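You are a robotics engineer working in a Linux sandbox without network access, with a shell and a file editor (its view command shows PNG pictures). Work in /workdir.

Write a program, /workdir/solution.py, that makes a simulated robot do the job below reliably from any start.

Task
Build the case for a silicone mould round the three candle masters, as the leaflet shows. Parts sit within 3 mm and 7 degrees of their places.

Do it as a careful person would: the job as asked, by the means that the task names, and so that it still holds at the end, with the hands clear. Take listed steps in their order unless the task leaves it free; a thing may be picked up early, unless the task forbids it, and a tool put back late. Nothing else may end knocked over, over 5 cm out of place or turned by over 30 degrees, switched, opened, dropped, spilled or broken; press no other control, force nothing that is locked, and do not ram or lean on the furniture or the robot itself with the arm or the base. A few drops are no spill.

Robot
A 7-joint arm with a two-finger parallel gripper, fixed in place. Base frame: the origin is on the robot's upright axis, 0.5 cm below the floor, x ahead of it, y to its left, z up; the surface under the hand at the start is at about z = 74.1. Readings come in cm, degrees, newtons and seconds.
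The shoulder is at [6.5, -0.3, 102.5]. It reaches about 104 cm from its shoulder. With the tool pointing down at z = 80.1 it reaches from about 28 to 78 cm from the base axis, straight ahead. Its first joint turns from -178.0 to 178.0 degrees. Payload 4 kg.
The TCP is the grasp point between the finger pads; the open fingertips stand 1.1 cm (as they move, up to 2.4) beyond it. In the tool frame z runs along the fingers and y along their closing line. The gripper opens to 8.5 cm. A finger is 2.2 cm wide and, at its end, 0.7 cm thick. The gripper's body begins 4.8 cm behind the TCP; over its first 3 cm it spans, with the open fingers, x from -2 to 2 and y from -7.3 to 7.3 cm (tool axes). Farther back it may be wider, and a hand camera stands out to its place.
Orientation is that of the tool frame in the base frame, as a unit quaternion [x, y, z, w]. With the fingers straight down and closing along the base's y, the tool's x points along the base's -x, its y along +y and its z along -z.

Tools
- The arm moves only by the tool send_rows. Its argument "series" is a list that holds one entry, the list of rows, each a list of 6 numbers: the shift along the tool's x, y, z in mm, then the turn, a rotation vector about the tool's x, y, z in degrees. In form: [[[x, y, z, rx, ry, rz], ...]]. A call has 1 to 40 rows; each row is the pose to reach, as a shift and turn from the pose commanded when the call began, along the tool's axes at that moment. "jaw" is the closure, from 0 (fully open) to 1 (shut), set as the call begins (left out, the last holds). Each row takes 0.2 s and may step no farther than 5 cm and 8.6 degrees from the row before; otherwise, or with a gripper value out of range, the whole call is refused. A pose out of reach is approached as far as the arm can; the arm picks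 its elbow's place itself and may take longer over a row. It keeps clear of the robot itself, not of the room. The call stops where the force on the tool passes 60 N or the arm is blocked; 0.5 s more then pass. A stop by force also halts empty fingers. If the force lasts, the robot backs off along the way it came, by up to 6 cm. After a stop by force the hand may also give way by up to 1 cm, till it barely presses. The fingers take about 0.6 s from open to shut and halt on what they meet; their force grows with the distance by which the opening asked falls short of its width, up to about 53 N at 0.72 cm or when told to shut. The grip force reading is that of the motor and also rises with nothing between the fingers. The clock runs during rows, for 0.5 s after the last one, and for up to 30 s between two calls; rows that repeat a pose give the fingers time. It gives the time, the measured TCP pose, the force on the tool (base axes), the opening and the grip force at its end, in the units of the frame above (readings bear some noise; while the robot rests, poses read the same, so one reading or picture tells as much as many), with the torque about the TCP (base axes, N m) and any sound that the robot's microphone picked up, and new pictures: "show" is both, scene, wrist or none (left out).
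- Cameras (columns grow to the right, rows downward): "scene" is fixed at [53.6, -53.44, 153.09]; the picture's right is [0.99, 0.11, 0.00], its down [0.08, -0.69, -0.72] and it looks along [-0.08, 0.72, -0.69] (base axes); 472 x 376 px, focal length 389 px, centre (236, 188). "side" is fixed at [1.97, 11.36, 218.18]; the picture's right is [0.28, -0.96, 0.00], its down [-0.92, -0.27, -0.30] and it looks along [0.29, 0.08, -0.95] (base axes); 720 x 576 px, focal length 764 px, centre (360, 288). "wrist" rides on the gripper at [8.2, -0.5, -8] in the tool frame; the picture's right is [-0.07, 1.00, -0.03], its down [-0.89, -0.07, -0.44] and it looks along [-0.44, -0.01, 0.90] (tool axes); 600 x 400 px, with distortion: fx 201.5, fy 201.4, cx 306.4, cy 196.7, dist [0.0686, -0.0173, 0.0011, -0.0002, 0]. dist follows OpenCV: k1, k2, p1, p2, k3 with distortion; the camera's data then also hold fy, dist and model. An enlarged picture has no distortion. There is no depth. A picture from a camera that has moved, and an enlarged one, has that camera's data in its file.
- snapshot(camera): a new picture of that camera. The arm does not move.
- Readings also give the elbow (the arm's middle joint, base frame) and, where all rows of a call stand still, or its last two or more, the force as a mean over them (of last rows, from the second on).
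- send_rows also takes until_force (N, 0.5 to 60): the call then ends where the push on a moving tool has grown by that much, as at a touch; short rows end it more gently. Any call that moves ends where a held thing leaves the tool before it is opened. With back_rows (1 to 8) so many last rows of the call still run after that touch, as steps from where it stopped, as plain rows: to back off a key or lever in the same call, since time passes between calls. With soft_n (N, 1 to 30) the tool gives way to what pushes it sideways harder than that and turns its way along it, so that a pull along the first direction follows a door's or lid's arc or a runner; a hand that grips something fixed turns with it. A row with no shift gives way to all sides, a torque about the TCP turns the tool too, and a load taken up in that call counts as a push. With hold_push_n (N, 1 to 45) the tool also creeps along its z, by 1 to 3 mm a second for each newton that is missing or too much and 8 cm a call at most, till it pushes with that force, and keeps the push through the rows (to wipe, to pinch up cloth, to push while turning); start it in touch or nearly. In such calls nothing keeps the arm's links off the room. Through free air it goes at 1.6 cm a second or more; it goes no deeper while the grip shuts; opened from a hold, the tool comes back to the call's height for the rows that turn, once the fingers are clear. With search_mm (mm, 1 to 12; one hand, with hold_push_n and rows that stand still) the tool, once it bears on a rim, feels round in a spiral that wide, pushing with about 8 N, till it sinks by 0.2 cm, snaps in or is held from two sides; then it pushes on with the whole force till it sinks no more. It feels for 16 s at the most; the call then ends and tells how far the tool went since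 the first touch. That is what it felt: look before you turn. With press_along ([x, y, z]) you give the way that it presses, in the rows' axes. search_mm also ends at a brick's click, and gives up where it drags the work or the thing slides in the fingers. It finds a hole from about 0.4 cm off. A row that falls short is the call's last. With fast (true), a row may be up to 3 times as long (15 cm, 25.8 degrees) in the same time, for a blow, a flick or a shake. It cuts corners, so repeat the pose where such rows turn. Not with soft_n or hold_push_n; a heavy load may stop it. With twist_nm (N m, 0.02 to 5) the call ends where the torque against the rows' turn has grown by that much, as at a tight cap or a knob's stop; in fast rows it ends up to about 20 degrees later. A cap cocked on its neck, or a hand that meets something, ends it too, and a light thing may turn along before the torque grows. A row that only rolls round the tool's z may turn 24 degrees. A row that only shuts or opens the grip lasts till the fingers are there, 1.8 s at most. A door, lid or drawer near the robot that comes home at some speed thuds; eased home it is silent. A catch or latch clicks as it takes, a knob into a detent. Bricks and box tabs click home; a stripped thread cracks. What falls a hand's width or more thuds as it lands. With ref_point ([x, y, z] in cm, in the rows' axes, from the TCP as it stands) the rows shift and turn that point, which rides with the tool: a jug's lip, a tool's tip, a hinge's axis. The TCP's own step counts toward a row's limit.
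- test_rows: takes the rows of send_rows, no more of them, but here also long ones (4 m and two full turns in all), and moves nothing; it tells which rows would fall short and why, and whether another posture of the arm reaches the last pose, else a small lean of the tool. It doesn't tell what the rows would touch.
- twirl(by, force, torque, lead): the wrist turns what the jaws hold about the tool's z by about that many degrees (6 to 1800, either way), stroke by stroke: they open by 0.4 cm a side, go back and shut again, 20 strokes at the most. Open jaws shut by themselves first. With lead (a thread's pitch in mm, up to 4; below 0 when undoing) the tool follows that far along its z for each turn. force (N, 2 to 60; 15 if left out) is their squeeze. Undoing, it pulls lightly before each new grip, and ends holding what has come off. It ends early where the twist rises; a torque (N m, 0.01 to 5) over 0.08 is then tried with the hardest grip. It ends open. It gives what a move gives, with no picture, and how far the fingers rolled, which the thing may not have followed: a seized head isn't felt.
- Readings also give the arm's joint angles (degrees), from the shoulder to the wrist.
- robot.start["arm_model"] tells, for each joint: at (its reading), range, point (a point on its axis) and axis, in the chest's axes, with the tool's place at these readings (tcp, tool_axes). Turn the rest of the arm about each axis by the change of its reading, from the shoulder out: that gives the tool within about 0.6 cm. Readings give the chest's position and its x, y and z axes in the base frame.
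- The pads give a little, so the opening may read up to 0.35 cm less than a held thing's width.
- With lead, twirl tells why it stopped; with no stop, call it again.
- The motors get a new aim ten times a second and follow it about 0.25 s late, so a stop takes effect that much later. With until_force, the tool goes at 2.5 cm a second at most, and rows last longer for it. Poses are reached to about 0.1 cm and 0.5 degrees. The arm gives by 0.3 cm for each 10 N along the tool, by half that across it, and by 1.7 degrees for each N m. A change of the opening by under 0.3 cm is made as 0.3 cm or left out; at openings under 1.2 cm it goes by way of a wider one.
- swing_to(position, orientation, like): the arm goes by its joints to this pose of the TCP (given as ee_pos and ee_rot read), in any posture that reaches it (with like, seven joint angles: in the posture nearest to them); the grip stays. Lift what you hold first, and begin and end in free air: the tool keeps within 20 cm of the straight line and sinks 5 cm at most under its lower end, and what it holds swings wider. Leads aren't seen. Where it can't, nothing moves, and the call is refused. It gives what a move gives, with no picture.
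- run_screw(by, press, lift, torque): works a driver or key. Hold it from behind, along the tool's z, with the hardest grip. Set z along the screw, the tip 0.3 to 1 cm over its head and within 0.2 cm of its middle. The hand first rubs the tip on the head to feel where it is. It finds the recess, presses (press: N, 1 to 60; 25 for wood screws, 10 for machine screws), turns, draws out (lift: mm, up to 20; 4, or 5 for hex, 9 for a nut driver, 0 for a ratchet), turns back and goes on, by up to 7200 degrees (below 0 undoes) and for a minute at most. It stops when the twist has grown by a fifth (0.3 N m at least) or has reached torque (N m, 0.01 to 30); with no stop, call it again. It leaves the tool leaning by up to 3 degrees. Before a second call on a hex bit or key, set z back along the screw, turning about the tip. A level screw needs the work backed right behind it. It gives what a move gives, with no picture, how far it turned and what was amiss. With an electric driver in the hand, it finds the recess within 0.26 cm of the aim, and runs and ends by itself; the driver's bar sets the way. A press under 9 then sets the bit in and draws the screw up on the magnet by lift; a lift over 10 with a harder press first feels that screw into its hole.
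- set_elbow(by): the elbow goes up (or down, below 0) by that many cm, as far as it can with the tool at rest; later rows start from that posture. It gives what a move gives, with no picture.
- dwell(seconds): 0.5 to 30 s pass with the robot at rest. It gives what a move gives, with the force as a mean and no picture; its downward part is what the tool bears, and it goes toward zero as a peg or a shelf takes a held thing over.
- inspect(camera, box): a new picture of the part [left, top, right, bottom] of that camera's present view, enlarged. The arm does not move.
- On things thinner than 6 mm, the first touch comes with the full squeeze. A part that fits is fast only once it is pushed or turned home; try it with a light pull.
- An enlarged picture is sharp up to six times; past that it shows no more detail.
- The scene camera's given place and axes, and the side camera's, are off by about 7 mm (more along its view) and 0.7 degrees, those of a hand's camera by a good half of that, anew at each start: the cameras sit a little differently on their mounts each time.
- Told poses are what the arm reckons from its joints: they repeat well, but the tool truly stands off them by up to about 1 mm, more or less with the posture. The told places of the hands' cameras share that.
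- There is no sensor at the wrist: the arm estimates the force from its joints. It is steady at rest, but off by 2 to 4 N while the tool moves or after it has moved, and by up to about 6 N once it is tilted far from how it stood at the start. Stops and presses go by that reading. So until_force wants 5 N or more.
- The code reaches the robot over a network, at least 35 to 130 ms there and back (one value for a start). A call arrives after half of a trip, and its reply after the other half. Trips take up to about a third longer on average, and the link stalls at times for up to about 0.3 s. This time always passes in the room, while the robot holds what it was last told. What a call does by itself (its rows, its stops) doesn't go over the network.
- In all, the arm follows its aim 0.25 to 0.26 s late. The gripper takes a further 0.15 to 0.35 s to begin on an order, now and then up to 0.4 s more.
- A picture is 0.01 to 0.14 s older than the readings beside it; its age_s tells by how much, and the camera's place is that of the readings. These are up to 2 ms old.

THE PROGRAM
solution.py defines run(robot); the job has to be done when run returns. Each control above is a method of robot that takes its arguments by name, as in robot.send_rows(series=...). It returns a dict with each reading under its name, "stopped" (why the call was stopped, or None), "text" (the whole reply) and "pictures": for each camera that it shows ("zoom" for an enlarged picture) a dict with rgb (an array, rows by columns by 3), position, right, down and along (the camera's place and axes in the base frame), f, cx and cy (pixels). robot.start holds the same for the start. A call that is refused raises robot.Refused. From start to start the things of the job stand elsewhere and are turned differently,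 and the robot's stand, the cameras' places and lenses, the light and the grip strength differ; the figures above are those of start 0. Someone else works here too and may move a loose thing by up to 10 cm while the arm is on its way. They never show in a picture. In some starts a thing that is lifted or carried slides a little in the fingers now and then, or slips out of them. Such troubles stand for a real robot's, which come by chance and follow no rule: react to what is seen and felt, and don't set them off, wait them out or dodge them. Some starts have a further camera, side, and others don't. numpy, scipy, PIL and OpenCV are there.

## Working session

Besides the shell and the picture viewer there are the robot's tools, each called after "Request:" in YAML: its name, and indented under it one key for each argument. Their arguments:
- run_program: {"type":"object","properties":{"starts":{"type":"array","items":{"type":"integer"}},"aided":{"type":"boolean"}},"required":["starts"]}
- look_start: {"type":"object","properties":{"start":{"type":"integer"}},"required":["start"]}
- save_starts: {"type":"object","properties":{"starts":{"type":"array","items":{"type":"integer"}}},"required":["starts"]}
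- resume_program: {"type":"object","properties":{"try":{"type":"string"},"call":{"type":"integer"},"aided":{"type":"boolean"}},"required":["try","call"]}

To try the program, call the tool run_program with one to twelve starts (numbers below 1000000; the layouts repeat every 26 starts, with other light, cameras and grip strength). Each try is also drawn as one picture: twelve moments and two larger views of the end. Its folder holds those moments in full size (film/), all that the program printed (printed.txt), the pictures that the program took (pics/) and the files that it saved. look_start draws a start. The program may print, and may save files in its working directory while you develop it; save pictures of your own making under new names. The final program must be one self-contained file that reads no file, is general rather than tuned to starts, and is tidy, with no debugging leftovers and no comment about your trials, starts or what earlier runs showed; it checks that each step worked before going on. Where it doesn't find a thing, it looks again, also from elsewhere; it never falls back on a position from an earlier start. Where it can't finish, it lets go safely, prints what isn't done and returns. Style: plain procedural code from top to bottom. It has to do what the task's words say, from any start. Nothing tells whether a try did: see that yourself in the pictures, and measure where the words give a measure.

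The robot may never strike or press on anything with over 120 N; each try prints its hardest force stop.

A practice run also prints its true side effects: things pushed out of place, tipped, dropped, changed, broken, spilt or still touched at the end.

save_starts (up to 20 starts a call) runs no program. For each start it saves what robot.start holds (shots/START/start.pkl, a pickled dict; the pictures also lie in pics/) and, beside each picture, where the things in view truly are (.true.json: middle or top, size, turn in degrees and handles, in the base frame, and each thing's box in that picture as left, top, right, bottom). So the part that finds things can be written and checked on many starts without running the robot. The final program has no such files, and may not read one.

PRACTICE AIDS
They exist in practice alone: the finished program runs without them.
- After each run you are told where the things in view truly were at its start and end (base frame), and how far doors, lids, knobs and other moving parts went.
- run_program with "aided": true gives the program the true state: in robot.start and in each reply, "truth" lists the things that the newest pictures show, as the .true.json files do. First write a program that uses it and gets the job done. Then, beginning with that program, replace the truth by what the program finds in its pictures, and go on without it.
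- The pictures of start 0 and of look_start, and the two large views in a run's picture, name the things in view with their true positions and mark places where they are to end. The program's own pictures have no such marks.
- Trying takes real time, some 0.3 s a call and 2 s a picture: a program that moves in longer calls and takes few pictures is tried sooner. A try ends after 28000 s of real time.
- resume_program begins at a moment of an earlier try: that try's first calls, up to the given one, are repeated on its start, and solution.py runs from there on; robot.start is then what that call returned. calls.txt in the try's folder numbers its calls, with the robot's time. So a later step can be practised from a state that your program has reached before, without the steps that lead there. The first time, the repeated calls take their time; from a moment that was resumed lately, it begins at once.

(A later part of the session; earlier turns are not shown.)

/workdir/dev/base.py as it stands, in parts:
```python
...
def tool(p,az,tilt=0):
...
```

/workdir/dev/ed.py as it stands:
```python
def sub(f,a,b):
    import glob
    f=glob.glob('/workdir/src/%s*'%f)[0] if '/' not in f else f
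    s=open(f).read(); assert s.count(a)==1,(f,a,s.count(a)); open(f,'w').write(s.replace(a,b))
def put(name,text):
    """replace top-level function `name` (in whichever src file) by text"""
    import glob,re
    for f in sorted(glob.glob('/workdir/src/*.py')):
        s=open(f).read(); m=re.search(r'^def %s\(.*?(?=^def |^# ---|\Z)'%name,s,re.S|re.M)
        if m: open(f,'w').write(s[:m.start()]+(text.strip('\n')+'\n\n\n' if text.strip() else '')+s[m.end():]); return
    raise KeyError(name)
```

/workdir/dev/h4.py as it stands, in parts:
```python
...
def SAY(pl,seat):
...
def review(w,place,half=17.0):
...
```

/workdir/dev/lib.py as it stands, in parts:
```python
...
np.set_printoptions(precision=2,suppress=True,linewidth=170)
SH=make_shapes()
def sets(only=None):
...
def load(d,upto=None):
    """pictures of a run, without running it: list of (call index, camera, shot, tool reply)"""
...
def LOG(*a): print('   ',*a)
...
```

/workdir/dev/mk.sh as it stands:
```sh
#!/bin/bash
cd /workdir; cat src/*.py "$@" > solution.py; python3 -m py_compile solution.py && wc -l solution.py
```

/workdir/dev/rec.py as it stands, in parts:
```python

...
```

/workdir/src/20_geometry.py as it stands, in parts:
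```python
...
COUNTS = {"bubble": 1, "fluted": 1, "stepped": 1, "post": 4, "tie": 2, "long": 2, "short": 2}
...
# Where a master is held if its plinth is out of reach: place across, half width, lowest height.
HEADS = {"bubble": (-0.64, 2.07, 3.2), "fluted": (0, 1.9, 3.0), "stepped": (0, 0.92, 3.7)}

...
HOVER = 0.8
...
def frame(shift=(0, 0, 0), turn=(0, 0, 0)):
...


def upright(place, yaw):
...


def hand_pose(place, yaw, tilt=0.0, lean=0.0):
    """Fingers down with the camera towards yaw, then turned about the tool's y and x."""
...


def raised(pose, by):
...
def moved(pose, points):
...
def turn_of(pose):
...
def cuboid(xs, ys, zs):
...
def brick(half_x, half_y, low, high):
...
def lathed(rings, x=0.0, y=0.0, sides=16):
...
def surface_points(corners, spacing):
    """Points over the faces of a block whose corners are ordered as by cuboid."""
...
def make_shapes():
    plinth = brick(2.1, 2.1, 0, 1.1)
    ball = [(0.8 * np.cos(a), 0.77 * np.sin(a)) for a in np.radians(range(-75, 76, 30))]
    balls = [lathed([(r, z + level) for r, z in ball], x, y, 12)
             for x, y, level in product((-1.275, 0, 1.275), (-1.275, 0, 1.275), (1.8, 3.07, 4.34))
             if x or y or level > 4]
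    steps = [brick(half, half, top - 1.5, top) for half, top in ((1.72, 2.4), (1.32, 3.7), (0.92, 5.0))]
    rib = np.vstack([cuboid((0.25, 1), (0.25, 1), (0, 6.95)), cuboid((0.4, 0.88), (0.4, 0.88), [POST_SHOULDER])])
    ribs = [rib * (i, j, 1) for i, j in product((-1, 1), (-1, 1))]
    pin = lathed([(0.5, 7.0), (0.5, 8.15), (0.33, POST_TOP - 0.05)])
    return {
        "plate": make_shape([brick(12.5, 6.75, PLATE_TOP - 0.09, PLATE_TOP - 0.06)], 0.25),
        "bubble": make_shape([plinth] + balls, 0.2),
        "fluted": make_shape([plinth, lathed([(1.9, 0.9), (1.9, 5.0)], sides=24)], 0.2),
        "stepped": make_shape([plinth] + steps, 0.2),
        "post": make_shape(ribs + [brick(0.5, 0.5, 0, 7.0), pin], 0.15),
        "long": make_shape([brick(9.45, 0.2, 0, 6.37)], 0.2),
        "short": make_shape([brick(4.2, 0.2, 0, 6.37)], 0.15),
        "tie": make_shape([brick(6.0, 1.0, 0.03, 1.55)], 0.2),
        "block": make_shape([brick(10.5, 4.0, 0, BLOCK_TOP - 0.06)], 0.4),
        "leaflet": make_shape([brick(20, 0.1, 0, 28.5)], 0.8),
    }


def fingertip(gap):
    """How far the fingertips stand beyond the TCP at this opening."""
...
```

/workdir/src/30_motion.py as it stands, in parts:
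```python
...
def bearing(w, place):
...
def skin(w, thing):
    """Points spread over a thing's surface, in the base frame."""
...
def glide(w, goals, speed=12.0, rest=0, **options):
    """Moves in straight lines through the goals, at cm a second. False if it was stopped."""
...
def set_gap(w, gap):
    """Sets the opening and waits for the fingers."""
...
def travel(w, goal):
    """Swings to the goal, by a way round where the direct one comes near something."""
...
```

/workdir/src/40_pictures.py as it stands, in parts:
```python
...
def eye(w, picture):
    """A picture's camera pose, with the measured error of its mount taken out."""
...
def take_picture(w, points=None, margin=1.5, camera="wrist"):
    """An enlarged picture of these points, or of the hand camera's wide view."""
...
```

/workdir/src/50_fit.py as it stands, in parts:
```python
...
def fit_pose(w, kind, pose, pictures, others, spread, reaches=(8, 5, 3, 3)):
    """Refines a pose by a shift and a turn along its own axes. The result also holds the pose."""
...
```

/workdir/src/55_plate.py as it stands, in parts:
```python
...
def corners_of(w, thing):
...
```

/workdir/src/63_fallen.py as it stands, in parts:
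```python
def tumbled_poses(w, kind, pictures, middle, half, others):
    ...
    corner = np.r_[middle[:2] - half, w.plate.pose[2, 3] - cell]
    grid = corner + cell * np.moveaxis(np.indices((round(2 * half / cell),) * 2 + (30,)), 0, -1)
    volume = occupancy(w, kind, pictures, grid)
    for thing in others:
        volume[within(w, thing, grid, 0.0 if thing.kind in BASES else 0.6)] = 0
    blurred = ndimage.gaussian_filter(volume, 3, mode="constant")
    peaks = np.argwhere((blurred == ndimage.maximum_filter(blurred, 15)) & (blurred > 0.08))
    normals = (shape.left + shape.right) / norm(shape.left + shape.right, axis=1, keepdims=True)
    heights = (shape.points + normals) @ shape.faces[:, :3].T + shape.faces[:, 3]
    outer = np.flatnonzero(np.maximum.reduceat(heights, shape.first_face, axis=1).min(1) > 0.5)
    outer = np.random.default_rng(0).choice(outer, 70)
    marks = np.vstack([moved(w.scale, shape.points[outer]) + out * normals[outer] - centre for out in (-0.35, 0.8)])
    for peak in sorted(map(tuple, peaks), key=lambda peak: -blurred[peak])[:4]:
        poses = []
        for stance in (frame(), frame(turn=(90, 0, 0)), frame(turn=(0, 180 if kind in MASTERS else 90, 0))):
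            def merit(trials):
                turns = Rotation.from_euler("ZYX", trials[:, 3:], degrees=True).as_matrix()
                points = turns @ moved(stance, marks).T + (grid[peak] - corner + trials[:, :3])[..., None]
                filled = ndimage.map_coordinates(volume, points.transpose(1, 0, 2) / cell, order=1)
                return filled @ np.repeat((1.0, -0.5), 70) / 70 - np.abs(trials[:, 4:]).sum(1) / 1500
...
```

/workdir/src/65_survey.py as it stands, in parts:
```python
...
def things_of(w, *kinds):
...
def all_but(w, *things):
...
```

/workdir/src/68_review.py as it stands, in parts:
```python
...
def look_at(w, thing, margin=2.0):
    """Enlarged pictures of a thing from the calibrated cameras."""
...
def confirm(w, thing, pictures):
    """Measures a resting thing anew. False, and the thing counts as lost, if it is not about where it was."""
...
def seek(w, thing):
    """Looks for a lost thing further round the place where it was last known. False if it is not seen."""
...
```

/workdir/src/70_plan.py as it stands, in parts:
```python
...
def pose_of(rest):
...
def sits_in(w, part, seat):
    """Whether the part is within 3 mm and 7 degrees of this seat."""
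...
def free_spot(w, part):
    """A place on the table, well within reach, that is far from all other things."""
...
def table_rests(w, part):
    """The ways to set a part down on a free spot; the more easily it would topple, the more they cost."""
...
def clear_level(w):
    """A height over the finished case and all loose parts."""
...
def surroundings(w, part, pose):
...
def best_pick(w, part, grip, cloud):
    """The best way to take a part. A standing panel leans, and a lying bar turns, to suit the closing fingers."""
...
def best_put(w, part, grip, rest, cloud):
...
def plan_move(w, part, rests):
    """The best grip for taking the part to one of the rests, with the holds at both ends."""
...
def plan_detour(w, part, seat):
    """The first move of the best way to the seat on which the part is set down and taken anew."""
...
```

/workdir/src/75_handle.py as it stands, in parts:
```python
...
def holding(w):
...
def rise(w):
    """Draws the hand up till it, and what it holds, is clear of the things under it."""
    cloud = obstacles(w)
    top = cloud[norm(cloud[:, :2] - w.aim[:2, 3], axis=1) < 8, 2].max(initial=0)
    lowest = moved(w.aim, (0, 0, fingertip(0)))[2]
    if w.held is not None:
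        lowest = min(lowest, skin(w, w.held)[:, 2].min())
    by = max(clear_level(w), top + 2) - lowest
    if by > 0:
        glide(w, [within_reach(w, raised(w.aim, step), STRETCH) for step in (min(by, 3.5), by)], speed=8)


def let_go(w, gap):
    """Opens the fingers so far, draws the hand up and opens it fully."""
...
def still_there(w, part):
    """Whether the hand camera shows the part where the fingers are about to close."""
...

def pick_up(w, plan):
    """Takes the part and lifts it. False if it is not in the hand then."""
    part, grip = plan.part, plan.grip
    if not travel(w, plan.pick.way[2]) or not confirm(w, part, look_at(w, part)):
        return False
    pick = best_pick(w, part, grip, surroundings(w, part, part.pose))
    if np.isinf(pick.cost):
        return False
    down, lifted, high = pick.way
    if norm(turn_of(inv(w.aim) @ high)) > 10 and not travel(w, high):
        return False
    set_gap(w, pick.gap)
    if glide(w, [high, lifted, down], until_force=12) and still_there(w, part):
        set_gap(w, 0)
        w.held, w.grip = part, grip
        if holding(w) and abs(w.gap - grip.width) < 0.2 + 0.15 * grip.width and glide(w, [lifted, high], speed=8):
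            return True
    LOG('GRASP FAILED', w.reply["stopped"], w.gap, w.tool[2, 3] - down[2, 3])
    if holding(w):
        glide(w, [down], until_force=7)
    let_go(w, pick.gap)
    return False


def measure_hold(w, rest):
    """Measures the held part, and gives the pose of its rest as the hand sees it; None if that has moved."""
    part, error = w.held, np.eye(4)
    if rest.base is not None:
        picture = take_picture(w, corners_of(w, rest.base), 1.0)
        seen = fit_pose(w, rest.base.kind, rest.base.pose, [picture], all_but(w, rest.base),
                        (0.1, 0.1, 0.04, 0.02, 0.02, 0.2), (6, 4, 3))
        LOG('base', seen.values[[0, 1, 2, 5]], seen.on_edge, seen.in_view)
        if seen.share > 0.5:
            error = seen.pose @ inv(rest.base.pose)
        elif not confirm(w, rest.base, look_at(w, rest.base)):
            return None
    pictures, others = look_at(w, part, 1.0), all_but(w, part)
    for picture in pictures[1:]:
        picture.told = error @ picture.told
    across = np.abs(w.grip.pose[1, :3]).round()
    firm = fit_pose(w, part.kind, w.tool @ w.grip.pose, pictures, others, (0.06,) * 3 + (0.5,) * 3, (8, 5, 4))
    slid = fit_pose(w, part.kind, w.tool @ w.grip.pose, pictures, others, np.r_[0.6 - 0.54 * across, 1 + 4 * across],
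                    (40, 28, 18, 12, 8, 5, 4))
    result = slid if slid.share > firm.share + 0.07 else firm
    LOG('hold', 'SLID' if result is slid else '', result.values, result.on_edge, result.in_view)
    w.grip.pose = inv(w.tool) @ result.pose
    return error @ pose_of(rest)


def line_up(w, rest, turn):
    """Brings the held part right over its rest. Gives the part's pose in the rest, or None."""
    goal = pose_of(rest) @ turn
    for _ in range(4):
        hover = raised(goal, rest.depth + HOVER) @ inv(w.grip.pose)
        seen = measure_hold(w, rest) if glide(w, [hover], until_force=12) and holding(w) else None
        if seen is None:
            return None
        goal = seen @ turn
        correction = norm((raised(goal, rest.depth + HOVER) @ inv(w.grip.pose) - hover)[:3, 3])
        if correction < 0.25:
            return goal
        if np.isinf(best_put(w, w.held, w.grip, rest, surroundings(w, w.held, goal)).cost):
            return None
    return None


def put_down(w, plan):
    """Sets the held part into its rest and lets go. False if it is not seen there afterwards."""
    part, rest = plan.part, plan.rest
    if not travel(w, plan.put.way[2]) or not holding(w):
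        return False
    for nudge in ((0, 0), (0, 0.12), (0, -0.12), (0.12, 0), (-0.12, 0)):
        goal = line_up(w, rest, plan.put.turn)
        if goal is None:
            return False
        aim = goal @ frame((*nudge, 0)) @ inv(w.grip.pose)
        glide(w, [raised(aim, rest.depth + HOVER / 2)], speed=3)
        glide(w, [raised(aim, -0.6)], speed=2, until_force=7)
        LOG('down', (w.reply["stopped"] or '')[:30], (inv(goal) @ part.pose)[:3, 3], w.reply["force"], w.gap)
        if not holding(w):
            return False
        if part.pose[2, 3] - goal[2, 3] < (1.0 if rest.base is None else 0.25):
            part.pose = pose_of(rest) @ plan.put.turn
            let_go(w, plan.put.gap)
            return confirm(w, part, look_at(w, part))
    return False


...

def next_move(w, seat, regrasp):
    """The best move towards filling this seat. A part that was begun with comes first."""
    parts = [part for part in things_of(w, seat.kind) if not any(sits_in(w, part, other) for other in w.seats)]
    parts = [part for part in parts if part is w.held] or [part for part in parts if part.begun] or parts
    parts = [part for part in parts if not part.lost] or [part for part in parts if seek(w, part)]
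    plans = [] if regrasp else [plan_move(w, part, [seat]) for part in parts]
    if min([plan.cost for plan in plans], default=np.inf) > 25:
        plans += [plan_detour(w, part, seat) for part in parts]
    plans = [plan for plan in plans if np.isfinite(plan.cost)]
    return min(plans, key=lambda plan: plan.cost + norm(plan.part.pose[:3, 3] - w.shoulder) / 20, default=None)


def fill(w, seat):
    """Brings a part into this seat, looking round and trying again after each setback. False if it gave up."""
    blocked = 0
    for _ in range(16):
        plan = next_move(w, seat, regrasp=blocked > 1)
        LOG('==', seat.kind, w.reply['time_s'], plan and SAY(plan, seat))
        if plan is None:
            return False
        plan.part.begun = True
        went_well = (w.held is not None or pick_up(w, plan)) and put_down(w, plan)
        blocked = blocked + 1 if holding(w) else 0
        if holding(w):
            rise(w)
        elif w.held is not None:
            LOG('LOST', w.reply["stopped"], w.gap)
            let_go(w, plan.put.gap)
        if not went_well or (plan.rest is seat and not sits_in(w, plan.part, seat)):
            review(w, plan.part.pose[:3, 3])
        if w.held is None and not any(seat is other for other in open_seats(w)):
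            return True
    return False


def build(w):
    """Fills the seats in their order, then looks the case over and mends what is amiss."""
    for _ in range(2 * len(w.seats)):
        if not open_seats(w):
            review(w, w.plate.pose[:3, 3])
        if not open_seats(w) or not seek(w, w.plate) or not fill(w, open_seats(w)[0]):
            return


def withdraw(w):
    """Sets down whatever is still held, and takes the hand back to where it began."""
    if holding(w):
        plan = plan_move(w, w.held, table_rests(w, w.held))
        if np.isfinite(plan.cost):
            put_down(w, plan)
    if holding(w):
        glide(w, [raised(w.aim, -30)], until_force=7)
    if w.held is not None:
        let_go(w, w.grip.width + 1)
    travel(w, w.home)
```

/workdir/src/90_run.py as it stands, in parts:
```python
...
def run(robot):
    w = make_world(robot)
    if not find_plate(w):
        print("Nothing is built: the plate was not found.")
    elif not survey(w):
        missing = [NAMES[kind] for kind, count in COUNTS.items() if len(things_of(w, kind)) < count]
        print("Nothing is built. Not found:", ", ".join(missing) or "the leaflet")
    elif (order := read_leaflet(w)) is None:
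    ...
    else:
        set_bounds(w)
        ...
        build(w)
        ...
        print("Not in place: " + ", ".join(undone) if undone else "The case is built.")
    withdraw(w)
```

View /workdir/pics/m1.png

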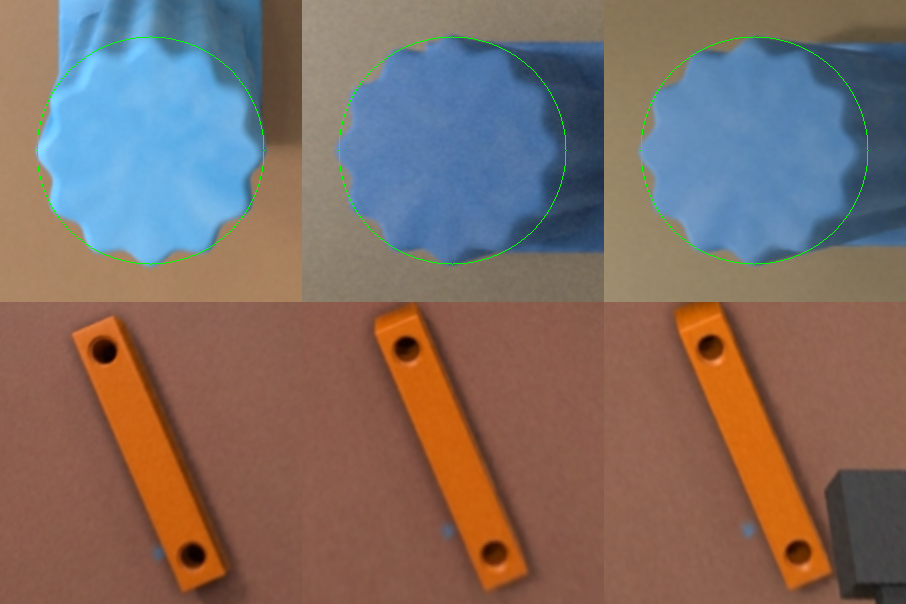

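```bash
cd /workdir && python3 - <<'EOF'
import sys; sys.path.insert(0,'dev')
from ed import *
put('make_shape','''
def outside_by(shape, points):
    """How far points lie outside a shape."""
    heights = points @ shape.faces[:, :3].T + shape.faces[:, 3]
    return np.maximum.reduceat(heights, shape.first_face, axis=1).min(1)


def make_shape(solids, spacing):
    """A union of convex solids: their faces, points along their edges, their box and points over their skin."""
    faces, first_face, rows = [], [], []
    for corners in solids:
        hull = ConvexHull(corners)
        planes = hull.equations
        first_face.append(len(faces))
        faces.extend(np.unique(planes.round(6) + 0.0, axis=0))
        for i, k in product(range(len(planes)), range(3)):
            j = hull.neighbors[i, k]
            if j > i and planes[i, :3] @ planes[j, :3] < 0.9999:
                a, b = corners[np.delete(hull.simplices[i], k)]
                count = max(1, round(norm(b - a) / spacing))
                rows += [[a + (b - a) * (n + 0.5) / count, (b - a) / count, planes[i, :3], planes[j, :3]]
                         for n in range(count)]
    points, steps, left, right = np.array(rows).transpose(1, 0, 2)
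    corners = np.vstack(solids)
    low, high = corners.min(0) * (1, 1, 0), corners.max(0)
    shape = SimpleNamespace(faces=np.array(faces), first_face=first_face, points=points, steps=steps,
                            left=left, right=right, low=low, high=high, box=cuboid(*zip(low, high)))
    flat = surface_points(cuboid(*zip(corners.min(0), high)), max(0.5, spacing))
    outermost = points[np.argsort(-norm(points - (low + high) / 2, axis=1))]
    thinned = np.unique(outermost // 0.6, axis=0, return_index=True)[1]
    shape.skin = np.vstack([flat[outside_by(shape, flat) < 0.12], outermost[thinned]])
    return shape
''')
sub('20','''    steps = [''','''    flute = np.vstack([brick(1.88, 0.1, 0.9, 5.0), brick(1.6, 0.34, 0.9, 5.0)])
    flutes = [moved(upright((0, 0, 0), yaw), flute) for yaw in range(0, 180, 30)]
    steps = [''')
sub('20','[plinth, lathed([(1.9, 0.9), (1.9, 5.0)], sides=24)]','[plinth, lathed([(1.69, 0.9), (1.69, 5.0)], sides=12)] + flutes')
sub('20','"fluted": (0, 1.9, 3.0)','"fluted": (0, 1.88, 3.0)')
sub('63','''    heights = (shape.points + normals) @ shape.faces[:, :3].T + shape.faces[:, 3]
    outer = np.flatnonzero(np.maximum.reduceat(heights, shape.first_face, axis=1).min(1) > 0.5)
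    outer = np.random.default_rng(0).choice(outer, 70)
''','''    outer = np.random.default_rng(0).choice(np.flatnonzero(outside_by(shape, shape.points + normals) > 0.5), 70)
''')
put('measure_hold','''
def measure_grip(w, error=np.eye(4)):
    """Measures how the held part sits in the fingers, where it may have slid. False if it is not made out.

    The error is how far off the hand sees the things on the table.
    """
    part, best = w.held, None
    pictures = look_at(w, part)
    for picture in pictures[1:]:
        picture.told = error @ picture.told
    across = np.abs(w.grip.pose[1, :3]).round()
    square = abs(w.gap + 0.05 - w.grip.width) < 0.12
    loose = np.r_[0.6 - 0.54 * across, 1 + 4 * np.maximum(across, not square)]
    trials = [(0, 0, (0.06,) * 3 + (0.5,) * 3, (8, 5, 4))]
    trials += [(sag, pivot, loose, (32, 22, 15, 10, 7, 5, 4)) for sag, pivot in product((0, 0.6, 1.4, 2.4), (0, 10, -10))]
    pads = w.tool @ frame((0, 0, fingertip(w.gap) - 0.8))
    for sag, pivot, spread, reaches in trials:
        guess = raised(pads @ frame(turn=(0, pivot, 0)) @ inv(pads) @ w.tool @ w.grip.pose, -sag)
        result = fit_pose(w, part.kind, guess, pictures, all_but(w, part), spread, reaches)
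        result.merit = result.on_edge.sum() / (result.in_view.sum() + 10)
        if best is None or result.merit > best.merit + 0.04:
            best = result
        if best.merit > 0.8 and spread is loose:
            break
    d = inv(w.tool @ w.grip.pose) @ best.pose; LOG('hold', 'SLID' if norm(d[:3, 3]) > .25 else '', d[:3, 3], turn_of(d), best.on_edge, best.in_view)
    if best.merit > 0.45:
        w.grip.pose, part.pose = inv(w.tool) @ best.pose, best.pose
    return best.merit > 0.45


def measure_base(w, base):
    """How far off the hand sees the thing that is to take the held part; None if that has been moved."""
    if base is None:
        return np.eye(4)
    seen = fit_pose(w, base.kind, base.pose, [take_picture(w, corners_of(w, base), 1.0)], all_but(w, base),
                    (0.1, 0.1, 0.04, 0.02, 0.02, 0.2), (6, 4, 3))
    LOG('base', seen.values[[0, 1, 2, 5]], seen.on_edge, seen.in_view)
    if seen.share > 0.6:
        return seen.pose @ inv(base.pose)
    return np.eye(4) if confirm(w, base, look_at(w, base)) else None
''')
put('line_up','''
def line_up(w, rest, turn):
    """Brings the held part right over its rest. Gives the part's pose in the rest, or None."""
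    goal = pose_of(rest) @ turn
    for _ in range(5):
        hover = raised(goal, rest.depth + HOVER) @ inv(w.grip.pose)
        arrived = glide(w, [hover], until_force=10)
        if not arrived and holding(w):
            glide(w, [raised(w.aim, 1.0)])
        error = measure_base(w, rest.base) if holding(w) else None
        if error is None or not measure_grip(w, error):
            return None
        goal = error @ pose_of(rest) @ turn
        correction = inv(hover) @ raised(goal, rest.depth + HOVER) @ inv(w.grip.pose)
        if arrived and norm(correction[:3, 3]) < 0.25 and norm(turn_of(correction)) < 2:
            return goal
        if np.isinf(best_put(w, w.held, w.grip, rest, surroundings(w, w.held, goal)).cost):
            return None
    return None
''')
put('pick_up','''
def pick_up(w, plan):
    """Takes the part and lifts it. False if it is not well in the hand then."""
    part, grip = plan.part, plan.grip
    if not travel(w, plan.pick.way[2]) or not confirm(w, part, look_at(w, part)):
        return False
    pick = best_pick(w, part, grip, surroundings(w, part, part.pose))
    if np.isinf(pick.cost):
        return False
    down, lifted, high = pick.way
    if norm(turn_of(inv(w.aim) @ high)) > 10 and not travel(w, high):
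        return False
    set_gap(w, pick.gap)
    if glide(w, [high, lifted, down], until_force=12) and still_there(w, part):
        set_gap(w, 0)
        w.held, w.grip = part, grip
        if holding(w) and glide(w, [lifted, high], speed=8) and holding(w) and measure_grip(w):
            rise(w)
            return holding(w)
    LOG('GRASP FAILED', w.reply["stopped"], w.gap, w.tool[2, 3] - down[2, 3])
    if holding(w):
        glide(w, [lifted, down], until_force=7)
    let_go(w, pick.gap)
    return False
''')
put('put_down','''
def put_down(w, rest):
    """Sets the held part into a rest and lets go. False if it is not seen there afterwards."""
    part = w.held
    put = best_put(w, part, w.grip, rest, surroundings(w, part, pose_of(rest)))
    if np.isinf(put.cost) or not travel(w, put.way[2]) or not holding(w):
        return False
    for nudge in ((0, 0), (0, 0.12), (0, -0.12), (0.12, 0), (-0.12, 0)):
        goal = line_up(w, rest, put.turn)
        if goal is None:
            return False
        aim = goal @ frame((*nudge, 0)) @ inv(w.grip.pose)
        glide(w, [raised(aim, rest.depth + HOVER / 2)], speed=3, until_force=7)
        glide(w, [raised(aim, -0.6)], speed=2, until_force=7)
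        LOG('down', (w.reply["stopped"] or '')[:30], (inv(goal) @ part.pose)[:3, 3], w.reply["force"], w.gap)
        if holding(w) and 0.2 < part.pose[2, 3] - goal[2, 3] < rest.depth - 0.35:
            glide(w, [raised(aim, -0.6)], speed=2, until_force=15)
            LOG('PUSH', (inv(goal) @ part.pose)[:3, 3])
        if not holding(w):
            return False
        if part.pose[2, 3] - goal[2, 3] < (HOVER if rest.base is None else 0.35):
            part.pose = pose_of(rest) @ put.turn
            let_go(w, put.gap)
            return confirm(w, part, look_at(w, part))
    return False


def set_aside(w):
    """Lowers the held part on to a free spot, however it is held, and lets go."""
    spot = free_spot(w, w.held)
    travel(w, hand_pose(np.r_[spot[:2], clear_level(w) + 12], bearing(w, spot)))
    if holding(w):
        glide(w, [raised(w.aim, spot[2] - w.aim[2, 3])], until_force=7)
    let_go(w, w.grip.width + 1)
''')
sub('75','    if by > 0:','    if by > 0.3:')
put('next_move','''
def next_move(w, seat, regrasp):
    """The best move towards filling this seat, or None.

    A part that was begun with comes first. Where no part can be taken, a loose neighbour is moved away.
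    """
    loose = [part for part in things_of(w, *COUNTS) if not any(sits_in(w, part, other) for other in w.seats)]
    parts = [part for part in loose if part.kind == seat.kind]
    parts = [part for part in parts if part is w.held] or [part for part in parts if part.begun] or parts
    parts = [part for part in parts if not part.lost] or [part for part in parts if seek(w, part)]
    plans = [] if regrasp else [plan_move(w, part, [seat]) for part in parts]
    if all(plan.cost > 25 for plan in plans):
        plans += [plan_detour(w, part, seat) for part in parts]
    if w.held is None and all(np.isinf(plan.cost) for plan in plans):
        places = [part.pose[:3, 3] for part in parts] + [pose_of(seat)[:3, 3]]
        plans = [plan_move(w, other, table_rests(w, other)) for other in loose if parts and other.kind != seat.kind
                 and not other.lost and KDTree(skin(w, other)).query(places)[0].min() < 7]
    plans = [plan for plan in plans if np.isfinite(plan.cost)]
    return min(plans, key=lambda plan: plan.cost + norm(plan.part.pose[:3, 3] - w.shoulder) / 20, default=None)
''')
put('fill','''
def fill(w, seat):
    """Brings a part into this seat, looking round and trying again after each setback. False if it gave up."""
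    stuck = idle = 0
    for _ in range(16):
        plan = next_move(w, seat, regrasp=stuck > 0) if stuck < 2 else None
        LOG('==', seat.kind, w.reply['time_s'], plan and SAY(plan, seat))
        if plan is None and w.held is None:
            return False
        part = plan.part if plan else w.held
        part.begun = True
        went_well = plan and (part is w.held or pick_up(w, plan)) and put_down(w, plan.rest)
        if plan and holding(w):
            rise(w)
            base = plan.rest.base
            if base is not None and base.lost:
                review(w, base.pose[:3, 3])
            else:
                stuck += 1
            continue
        if holding(w):
            set_aside(w)
        elif w.held is not None:
            LOG('LOST', w.reply["stopped"], w.gap)
            let_go(w, w.grip.width + 1)
        stuck = 0
        if not went_well or (plan.rest is seat and not sits_in(w, part, seat)):
            review(w, part.pose[:3, 3])
        if sits_in(w, part, seat):
            return True
    return False
'''.replace('stuck = idle = 0','stuck = 0'))
put('withdraw','''
def withdraw(w):
    """Sets down whatever is still held, and takes the hand back to where it began."""
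    if w.held is not None:
        set_aside(w)
    travel(w, w.home)
''')
EOF
python3 - <<'EOF'
import sys; sys.path.insert(0,'dev')
from lib import *
w,pic,out,log=load('015_start9')
p=things_of(w,'fluted')[0]; pl=plan_move(w,p,[w.seats[1]]); print(pl.cost, {k:len(s.skin) for k,s in SH.items()})
EOF
timeout 500 python3 dev/t3.py; dev/mk.sh dev/rec.py dev/h4.py
```

```text
13.179390624607459 {'plate': 3144, 'bubble': 772, 'fluted': 496, 'stepped': 364, 'post': 548, 'long': 1256, 'short': 604, 'tie': 592, 'block': 2144, 'leaflet': 4194}
 0 2s
 1 3s
 2 3s
 3 lo9t10L-4 7s
 4 lo6t5L-2 3s
 5 3s
 6 fl12t17w4.3 st7 3s
 7 bu7t40 lo10L-6 sh7 8s
 8 lo6t17 sh7 6s
 9 fl6t25 2s
10 lo6t25x-3 3s
11 2s
12 lo7t33x-3 sh6 sh6t25 6s
13 lo7t33x-3 sh6 5s
14 bu13t25x-1w3.7 lo10t40x-3w0.4L2 sh6t10 sh6t25 6s
15 4s
16 ti6t5x-3 6s
17 2s
18 lo7t33x-3 5s
19 2s
20 lo10t17x-3L4 7s
21 3s
22 st13w2.0 ti6t40 3s
23 ti18t33 3s
24 3s
25 ti13t33 3s
1639 solution.py
```

Request:
run_program:
  starts: [29,32,33,35,38,46,31,34]
  aided: true

```text
start 29: the program ran to its end; ended at 704 s after 446 calls; force stops 0; side effects: none; picture: runs/016_start29/film.png
truly, at the start (base frame, cm): mould case plate middle [59.2, 23.8, 73.3], turned 50.0 degrees; corner post middle [60.5, 8.9, 76.1], turned -88.0 degrees; corner post middle [56.4, 1.9, 76.1], turned -80.0 degrees; corner post middle [66.1, 4.3, 76.1], turned -63.0 degrees; corner post middle [66.5, -5.8, 76.1], turned -77.0 degrees; bubble candle master middle [55.9, 40.4, 74.5], turned -150.0 degrees; fluted candle master middle [35.8, 46.5, 74.6], turned -179.0 degrees; stepped candle master middle [36.0, 36.5, 74.5], turned 39.0 degrees; long wall panel middle [47.6, 62.2, 75.7], turned 151.0 degrees; short wall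 panel middle [45.6, 58.6, 75.7], turned 151.0 degrees; tie bar middle [23.5, 69.1, 72.9], turned -70.0 degrees; long wall panel middle [73.8, 11.4, 75.7], turned 130.0 degrees; short wall panel middle [70.7, 8.8, 75.7], turned 130.0 degrees; tie bar middle [76.9, -10.5, 72.9], turned 160.0 degrees
truly, at the end (base frame, cm): mould case plate middle [59.2, 23.8, 73.3], turned 50.0 degrees; corner post middle [68.5, 28.1, 76.9], turned 140.0 degrees; corner post middle [56.6, 13.9, 76.9], turned -130.0 degrees; corner post middle [49.9, 19.6, 76.9], turned -40.0 degrees; corner post middle [61.8, 33.7, 76.9], turned -130.0 degrees; bubble candle master middle [62.7, 28.0, 76.0], turned -130.0 degrees; fluted candle master middle [59.2, 23.9, 76.1], turned 140.0 degrees; stepped candle master middle [55.7, 19.6, 76.0], turned 50.0 degrees; long wall panel middle [55.9, 26.7, 76.7], turned -130.0 degrees; short wall panel middle [53.3, 16.8, 76.7], turned 140.0 degrees; tie bar middle [23.5, 69.1, 72.9], turned -70.0 degrees; long wall panel middle [62.6, 21.0, 76.7], turned -130.0 degrees; short wall panel middle [65.2, 30.9, 76.7], turned 140.0 degrees; tie bar middle [76.9, -10.5, 72.9], turned 160.0 degrees
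Not in place: tie bar, tie bar

start 32: the program ran to its end; ended at 704 s after 441 calls; force stops 0; side effects: none; picture: runs/016_start32/film.png
truly, at the start (base frame, cm): mould case plate middle [28.4, 43.4, 75.8], turned 95.0 degrees; corner post middle [49.1, 27.3, 78.6], turned -7.0 degrees; corner post middle [47.9, 20.4, 78.6], turned -47.0 degrees; corner post middle [55.2, 22.4, 78.6], turned -40.0 degrees; corner post middle [46.7, 12.9, 78.6], turned -8.0 degrees; bubble candle master middle [5.6, 45.1, 77.0], turned 134.0 degrees; fluted candle master middle [-0.7, 78.0, 77.1], turned 171.0 degrees; stepped candle master middle [-18.8, 57.9, 77.0], turned 11.0 degrees; long wall panel middle [3.4, 63.4, 78.2], turned 133.0 degrees; short wall panel middle [-0.2, 60.0, 78.2], turned 133.0 degrees; tie bar middle [16.6, 69.0, 75.4], turned -164.0 degrees; long wall panel middle [60.0, 35.5, 78.2], turned 149.0 degrees; short wall panel middle [57.4, 31.2, 78.2], turned 149.0 degrees; tie bar middle [64.7, 7.1, 75.4], turned 39.0 degrees; panel block middle [1.6, 61.7, 75.6], turned -47.0 degrees
truly, at the end (base frame, cm): mould case plate middle [28.4, 43.4, 75.8], turned 95.0 degrees; corner post middle [24.1, 31.6, 79.4], turned -85.0 degrees; corner post middle [32.7, 55.2, 79.4], turned 6.0 degrees; corner post middle [22.0, 54.2, 79.4], turned 5.0 degrees; corner post middle [34.8, 32.6, 79.4], turned -85.0 degrees; bubble candle master middle [27.7, 50.2, 78.5], turned 95.0 degrees; fluted candle master middle [28.3, 43.4, 78.6], turned -175.0 degrees; stepped candle master middle [28.9, 36.6, 78.5], turned 6.0 degrees; long wall panel middle [23.0, 42.9, 79.1], turned 95.0 degrees; short wall panel middle [29.4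, 32.1, 79.1], turned 5.0 degrees; tie bar middle [29.4, 32.1, 83.2], turned 95.0 degrees; long wall panel middle [33.7, 43.9, 79.1], turned -85.0 degrees; short wall panel middle [27.3, 54.6, 79.1], turned -175.0 degrees; tie bar middle [27.4, 54.7, 83.2], turned 95.0 degrees; panel block middle [1.6, 61.6, 75.6], turned -47.0 degrees
REFUSED swing_to it found no way there; nothing moved
REFUSED swing_to it found no way there; nothing moved
REFUSED swing_to it found no way there; nothing moved
REFUSED swing_to it found no way there; nothing moved
REFUSED swing_to it found no way there; nothing moved
REFUSED swing_to it found no way there; nothing moved
REFUSED swing_to it found no way there; nothing moved
REFUSED swing_to it found no way there; nothing moved
REFUSED swing_to it found no way there; nothing moved
REFUSED swing_to it found no way there; nothing moved
REFUSED swing_to it found no way there; nothing moved
REFUSED swing_to it found no way there; nothing moved
The case is built.

start 33: the program ran to its end; ended at 657 s after 369 calls; force stops 0; side effects: none; picture: runs/016_start33/film.png
truly, at the start (base frame, cm): mould case plate middle [50.7, 42.1, 73.5], turned -122.0 degrees; corner post middle [60.6, 27.0, 76.6], turned -55.0 degrees; corner post middle [47.5, 25.1, 76.6], turned -78.0 degrees; corner post middle [49.8, 17.2, 76.6], turned -8.0 degrees; corner post middle [57.8, 14.5, 76.6], turned -83.0 degrees; bubble candle master middle [51.0, 75.8, 74.9], turned -61.0 degrees; fluted candle master middle [41.9, 52.9, 74.9], turned 52.0 degrees; stepped candle master middle [24.4, 49.3, 74.9], turned 163.0 degrees; long wall panel middle [32.9, 65.1, 76.1], turned 130.0 degrees; short wall panel middle [29.9, 62.6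, 76.1], turned 130.0 degrees; tie bar middle [20.8, 60.0, 73.1], turned -124.0 degrees; long wall panel middle [76.5, 26.7, 76.1], turned 113.0 degrees; short wall panel middle [73.0, 25.1, 76.1], turned 113.0 degrees; tie bar middle [67.4, 4.9, 73.1], turned -34.0 degrees; panel block middle [31.4, 63.9, 73.3], turned -50.0 degrees
truly, at the end (base frame, cm): mould case plate middle [50.7, 42.1, 73.5], turned -122.0 degrees; corner post middle [51.8, 51.7, 77.4], turned -122.0 degrees; corner post middle [58.9, 47.4, 77.4], turned -122.0 degrees; corner post middle [49.7, 32.5, 77.4], turned 58.0 degrees; corner post middle [42.6, 36.9, 77.4], turned -32.0 degrees; bubble candle master middle [53.5, 46.5, 76.5], turned -32.0 degrees; fluted candle master middle [50.8, 42.1, 76.5], turned -32.0 degrees; stepped candle master middle [48.0, 37.6, 76.5], turned 148.0 degrees; long wall panel middle [54.3, 39.9, 77.1], turned 58.0 degrees; short wall panel middle [55.4, 49.6, 77.1], turned 148.0 degrees; tie bar middle [46.2, 34.7, 81.4], turned 58.0 degrees; long wall panel middle [47.2, 44.3, 77.1], turned -122.0 degrees; short wall panel middle [46.1, 34.7, 77.1], turned 148.0 degrees; tie bar middle [55.4, 49.6, 81.4], turned -122.0 degrees; panel block middle [31.4, 63.9, 73.3], turned -49.0 degrees
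The case is built.

start 35: the program ran to its end; ended at 625 s after 376 calls; force stops 0; side effects: none; picture: runs/016_start35/film.png
truly, at the start (base frame, cm): mould case plate middle [50.3, 35.4, 75.3], turned 7.0 degrees; corner post middle [53.6, 17.0, 78.2], turned -52.0 degrees; corner post middle [50.0, 10.7, 78.2], turned -60.0 degrees; corner post middle [60.3, 7.0, 78.2], turned -103.0 degrees; corner post middle [71.2, -1.4, 78.2], turned -55.0 degrees; bubble candle master middle [25.6, 46.1, 76.6], turned 28.0 degrees; fluted candle master middle [60.4, 64.1, 76.6], turned 171.0 degrees; stepped candle master middle [20.1, 56.3, 76.6], turned -80.0 degrees; long wall panel middle [34.0, 57.0, 77.8], turned 106.0 degrees; short wall panel middle [29.7, 55.8, 77.8], turned 106.0 degrees; tie bar middle [25.6, 73.4, 74.9], turned 54.0 degrees; long wall panel middle [67.9, 16.0, 77.8], turned 131.0 degrees; short wall panel middle [64.5, 13.0, 77.8], turned 131.0 degrees; tie bar middle [73.7, -12.4, 74.9], turned 16.0 degrees; panel block middle [31.8, 56.4, 75.1], turned -74.0 degrees
truly, at the end (base frame, cm): mould case plate middle [50.3, 35.4, 75.3], turned 7.0 degrees; corner post middle [39.5, 38.9, 78.9], turned 7.0 degrees; corner post middle [59.9, 41.5, 78.9], turned -82.0 degrees; corner post middle [61.1, 31.8, 78.9], turned -83.0 degrees; corner post middle [40.8, 29.2, 78.9], turned -83.0 degrees; bubble candle master middle [44.2, 34.6, 78.1], turned 7.0 degrees; fluted candle master middle [50.3, 35.4, 78.1], turned -173.0 degrees; stepped candle master middle [56.4, 36.2, 78.1], turned -173.0 degrees; long wall panel middle [49.7, 40.2, 78.7], turned 7.0 degrees; short wall panel middle [40.1, 34.1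, 78.7], turned 97.0 degrees; tie bar middle [60.5, 36.7, 82.7], turned 8.0 degrees; long wall panel middle [50.9, 30.5, 78.7], turned -173.0 degrees; short wall panel middle [60.5, 36.6, 78.7], turned -82.0 degrees; tie bar middle [40.2, 34.1, 82.7], turned -173.0 degrees; panel block middle [31.8, 56.4, 75.1], turned -74.0 degrees
The case is built.

start 38: the program ran to its end; ended at 637 s after 382 calls; force stops 0; side effects: none; picture: runs/016_start38/film.png
truly, at the start (base frame, cm): mould case plate middle [34.5, 58.2, 75.7], turned 22.0 degrees; corner post middle [47.7, 49.1, 78.7], turned -65.0 degrees; corner post middle [43.9, 37.5, 78.7], turned -59.0 degrees; corner post middle [45.2, 26.3, 78.7], turned -69.0 degrees; corner post middle [49.5, 36.0, 78.7], turned -70.0 degrees; bubble candle master middle [29.0, 43.8, 77.0], turned -124.0 degrees; fluted candle master middle [-0.2, 72.8, 77.1], turned -114.0 degrees; stepped candle master middle [21.0, 48.9, 77.0], turned 15.0 degrees; long wall panel middle [12.0, 79.8, 78.3], turned 143.0 degrees; short wall panel middle [9.6, 76.7, 78.3], turned 143.0 degrees; tie bar middle [-1.1, 63.4, 75.3], turned -111.0 degrees; long wall panel middle [62.3, 43.0, 78.3], turned 153.0 degrees; short wall panel middle [60.5, 39.5, 78.3], turned 153.0 degrees; tie bar middle [66.5, 21.2, 75.3], turned 88.0 degrees
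truly, at the end (base frame, cm): mould case plate middle [34.5, 58.3, 75.7], turned 22.0 degrees; corner post middle [27.9, 51.1, 79.5], turned 21.0 degrees; corner post middle [24.8, 58.9, 79.5], turned 22.0 degrees; corner post middle [41.1, 65.5, 79.5], turned -68.0 degrees; corner post middle [44.3, 57.7, 79.5], turned -69.0 degrees; bubble candle master middle [29.6, 56.3, 78.6], turned -68.0 degrees; fluted candle master middle [34.5, 58.3, 78.7], turned -158.0 degrees; stepped candle master middle [39.4, 60.2, 78.6], turned 22.0 degrees; long wall panel middle [36.1, 54.4, 79.3], turned 22.0 degrees; short wall panel middle [42.7, 61.6, 79.3], turned 112.0 degrees; tie bar middle [42.7, 61.6, 83.5], turned -158.0 degrees; long wall panel middle [32.9, 62.2, 79.3], turned 22.0 degrees; short wall panel middle [26.3, 55.0, 79.3], turned 112.0 degrees; tie bar middle [26.3, 55.0, 83.5], turned -158.0 degrees; panel block middle [10.7, 78.2, 75.5], turned -37.0 degrees
REFUSED swing_to it found no way there; nothing moved
REFUSED swing_to it found no way there; nothing moved
REFUSED swing_to it found no way there; nothing moved
REFUSED swing_to it found no way there; nothing moved
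The case is built.

start 46: the program ran to its end; ended at 598 s after 358 calls; force stops 0; side effects: none; picture: runs/016_start46/film.png
truly, at the start (base frame, cm): mould case plate middle [47.8, 37.2, 66.5], turned 132.0 degrees; corner post middle [59.2, 15.4, 69.1], turned -88.0 degrees; corner post middle [47.1, 14.2, 69.1], turned -47.0 degrees; corner post middle [62.1, 11.6, 69.1], turned -49.0 degrees; corner post middle [58.7, 8.5, 69.1], turned -46.0 degrees; bubble candle master middle [57.3, 59.3, 67.7], turned -11.0 degrees; fluted candle master middle [30.0, 57.3, 67.7], turned 37.0 degrees; stepped candle master middle [30.8, 48.2, 67.7], turned 180.0 degrees; long wall panel middle [39.9, 68.8, 68.7], turned 141.0 degrees; short wall panel middle [37.0, 65.4, 68.7], turned 141.0 degrees; tie bar middle [22.6, 65.4, 66.2], turned -95.0 degrees; long wall panel middle [72.0, 17.4, 68.7], turned 125.0 degrees; short wall panel middle [68.3, 14.8, 68.7], turned 125.0 degrees; tie bar middle [58.2, 3.8, 66.2], turned 117.0 degrees; panel block middle [70.1, 16.1, 66.4], turned -55.0 degrees
truly, at the end (base frame, cm): mould case plate middle [47.8, 37.2, 66.5], turned 132.0 degrees; corner post middle [37.4, 41.6, 69.7], turned -48.0 degrees; corner post middle [58.2, 32.8, 69.7], turned -48.0 degrees; corner post middle [51.0, 26.3, 69.7], turned 42.0 degrees; corner post middle [44.7, 48.1, 69.7], turned -48.0 degrees; bubble candle master middle [43.8, 41.8, 69.0], turned -48.0 degrees; fluted candle master middle [47.8, 37.2, 69.0], turned -48.0 degrees; stepped candle master middle [51.9, 32.6, 69.0], turned 41.0 degrees; long wall panel middle [44.2, 33.9, 69.5], turned -48.0 degrees; short wall panel middle [54.6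, 29.6, 69.5], turned 41.0 degrees; tie bar middle [54.6, 29.5, 73.1], turned -48.0 degrees; long wall panel middle [51.4, 40.4, 69.5], turned 132.0 degrees; short wall panel middle [41.1, 44.8, 69.5], turned -139.0 degrees; tie bar middle [41.0, 44.9, 73.1], turned 131.0 degrees; panel block middle [70.1, 16.1, 66.4], turned -55.0 degrees
The case is built.

start 31: the program ran to its end; ended at 380 s after 237 calls; force stops 1, the hardest at 60 N; side effects: none; picture: runs/016_start31/film.png
truly, at the start (base frame, cm): mould case plate middle [63.4, 27.1, 66.1], turned -54.0 degrees; corner post middle [48.9, 8.2, 68.8], turned -50.0 degrees; corner post middle [50.0, 0.5, 68.8], turned -45.0 degrees; corner post middle [65.0, 4.2, 68.8], turned -20.0 degrees; corner post middle [60.6, -0.3, 68.8], turned -77.0 degrees; bubble candle master middle [43.0, 31.5, 67.3], turned 70.0 degrees; fluted candle master middle [24.4, 68.2, 67.4], turned -135.0 degrees; stepped candle master middle [48.0, 17.8, 67.3], turned 36.0 degrees; long wall panel middle [41.1, 46.8, 68.4], turned 90.0 degrees; short wall panel middle [36.7, 46.7, 68.4], turned 90.0 degrees; tie bar middle [31.3, 64.8, 65.8], turned 150.0 degrees; long wall panel middle [78.9, 6.3, 68.4], turned 114.0 degrees; short wall panel middle [74.9, 4.6, 68.4], turned -66.0 degrees; tie bar middle [64.4, -20.7, 65.8], turned 30.0 degrees; panel block middle [38.9, 46.7, 66.0], turned -90.0 degrees
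truly, at the end (base frame, cm): mould case plate middle [63.4, 27.1, 66.1], turned -54.0 degrees; corner post middle [48.9, 8.2, 68.8], turned -50.0 degrees; corner post middle [50.0, 0.5, 68.8], turned -45.0 degrees; corner post middle [65.0, 4.2, 68.8], turned -20.0 degrees; corner post middle [60.6, -0.3, 68.8], turned -77.0 degrees; bubble candle master middle [59.9, 32.0, 68.7], turned 36.0 degrees; fluted candle master middle [24.4, 68.2, 67.4], turned -135.0 degrees; stepped candle master middle [48.0, 17.8, 67.3], turned 36.0 degrees; long wall panel middle [41.1, 46.8, 68.4], turned 90.0 degrees; short wall panel middle [36.7, 46.7, 68.4], turned 90.0 degrees; tie bar middle [31.3, 64.8, 65.8], turned 150.0 degrees; long wall panel middle [78.9, 6.3, 68.4], turned 114.0 degrees; short wall panel middle [74.9, 4.6, 68.4], turned -66.0 degrees; tie bar middle [64.4, -20.7, 65.8], turned 30.0 degrees; panel block middle [38.9, 46.7, 66.0], turned -90.0 degrees
Not in place: fluted master, stepped master, corner post, corner post, corner post, corner post, long panel, long panel, short panel, short panel, tie bar, tie bar

start 34: the program ran to its end; ended at 673 s after 389 calls; force stops 0; side effects: none; picture: runs/016_start34/film.png
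truly, at the start (base frame, cm): mould case plate middle [49.7, 25.5, 65.8], turned 23.0 degrees; corner post middle [52.8, 16.0, 68.7], turned -37.0 degrees; corner post middle [49.9, 10.1, 68.7], turned -39.0 degrees; corner post middle [55.6, 9.3, 68.7], turned -96.0 degrees; corner post middle [65.1, 11.2, 68.7], turned -62.0 degrees; bubble candle master middle [27.6, 41.6, 67.1], turned 32.0 degrees; fluted candle master middle [51.2, 55.3, 67.1], turned 113.0 degrees; stepped candle master middle [56.7, 41.9, 67.1], turned 2.0 degrees; long wall panel middle [45.5, 45.4, 68.3], turned 91.0 degrees; short wall panel middle [41.7, 45.3, 68.3], turned 91.0 degrees; tie bar middle [20.9, 57.6, 65.4], turned 165.0 degrees; long wall panel middle [81.0, 12.9, 68.3], turned 124.0 degrees; short wall panel middle [77.8, 10.7, 68.3], turned 124.0 degrees; tie bar middle [69.1, -13.9, 65.4], turned -145.0 degrees; panel block middle [79.4, 11.8, 65.6], turned -56.0 degrees
truly, at the end (base frame, cm): mould case plate middle [49.7, 25.5, 65.8], turned 23.0 degrees; corner post middle [56.1, 32.7, 69.5], turned -67.0 degrees; corner post middle [40.1, 26.0, 69.5], turned 114.0 degrees; corner post middle [59.3, 25.1, 69.5], turned -67.0 degrees; corner post middle [43.3, 18.4, 69.5], turned 23.0 degrees; bubble candle master middle [44.9, 23.5, 68.6], turned 23.0 degrees; fluted candle master middle [49.6, 25.6, 68.6], turned 113.0 degrees; stepped candle master middle [54.4, 27.6, 68.6], turned 23.0 degrees; long wall panel middle [48.1, 29.4, 69.2], turned 23.0 degrees; short wall panel middle [41.7, 22.2, 69.2], turned -67.0 degrees; tie bar middle [41.7, 22.2, 73.3], turned -157.0 degrees; long wall panel middle [51.3, 21.7, 69.2], turned -157.0 degrees; short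 wall panel middle [57.7, 28.9, 69.2], turned -67.0 degrees; tie bar middle [57.8, 28.9, 73.3], turned 23.0 degrees; panel block middle [43.6, 45.4, 65.6], turned -89.0 degrees
REFUSED swing_to it found no way there; nothing moved
The case is built.
```

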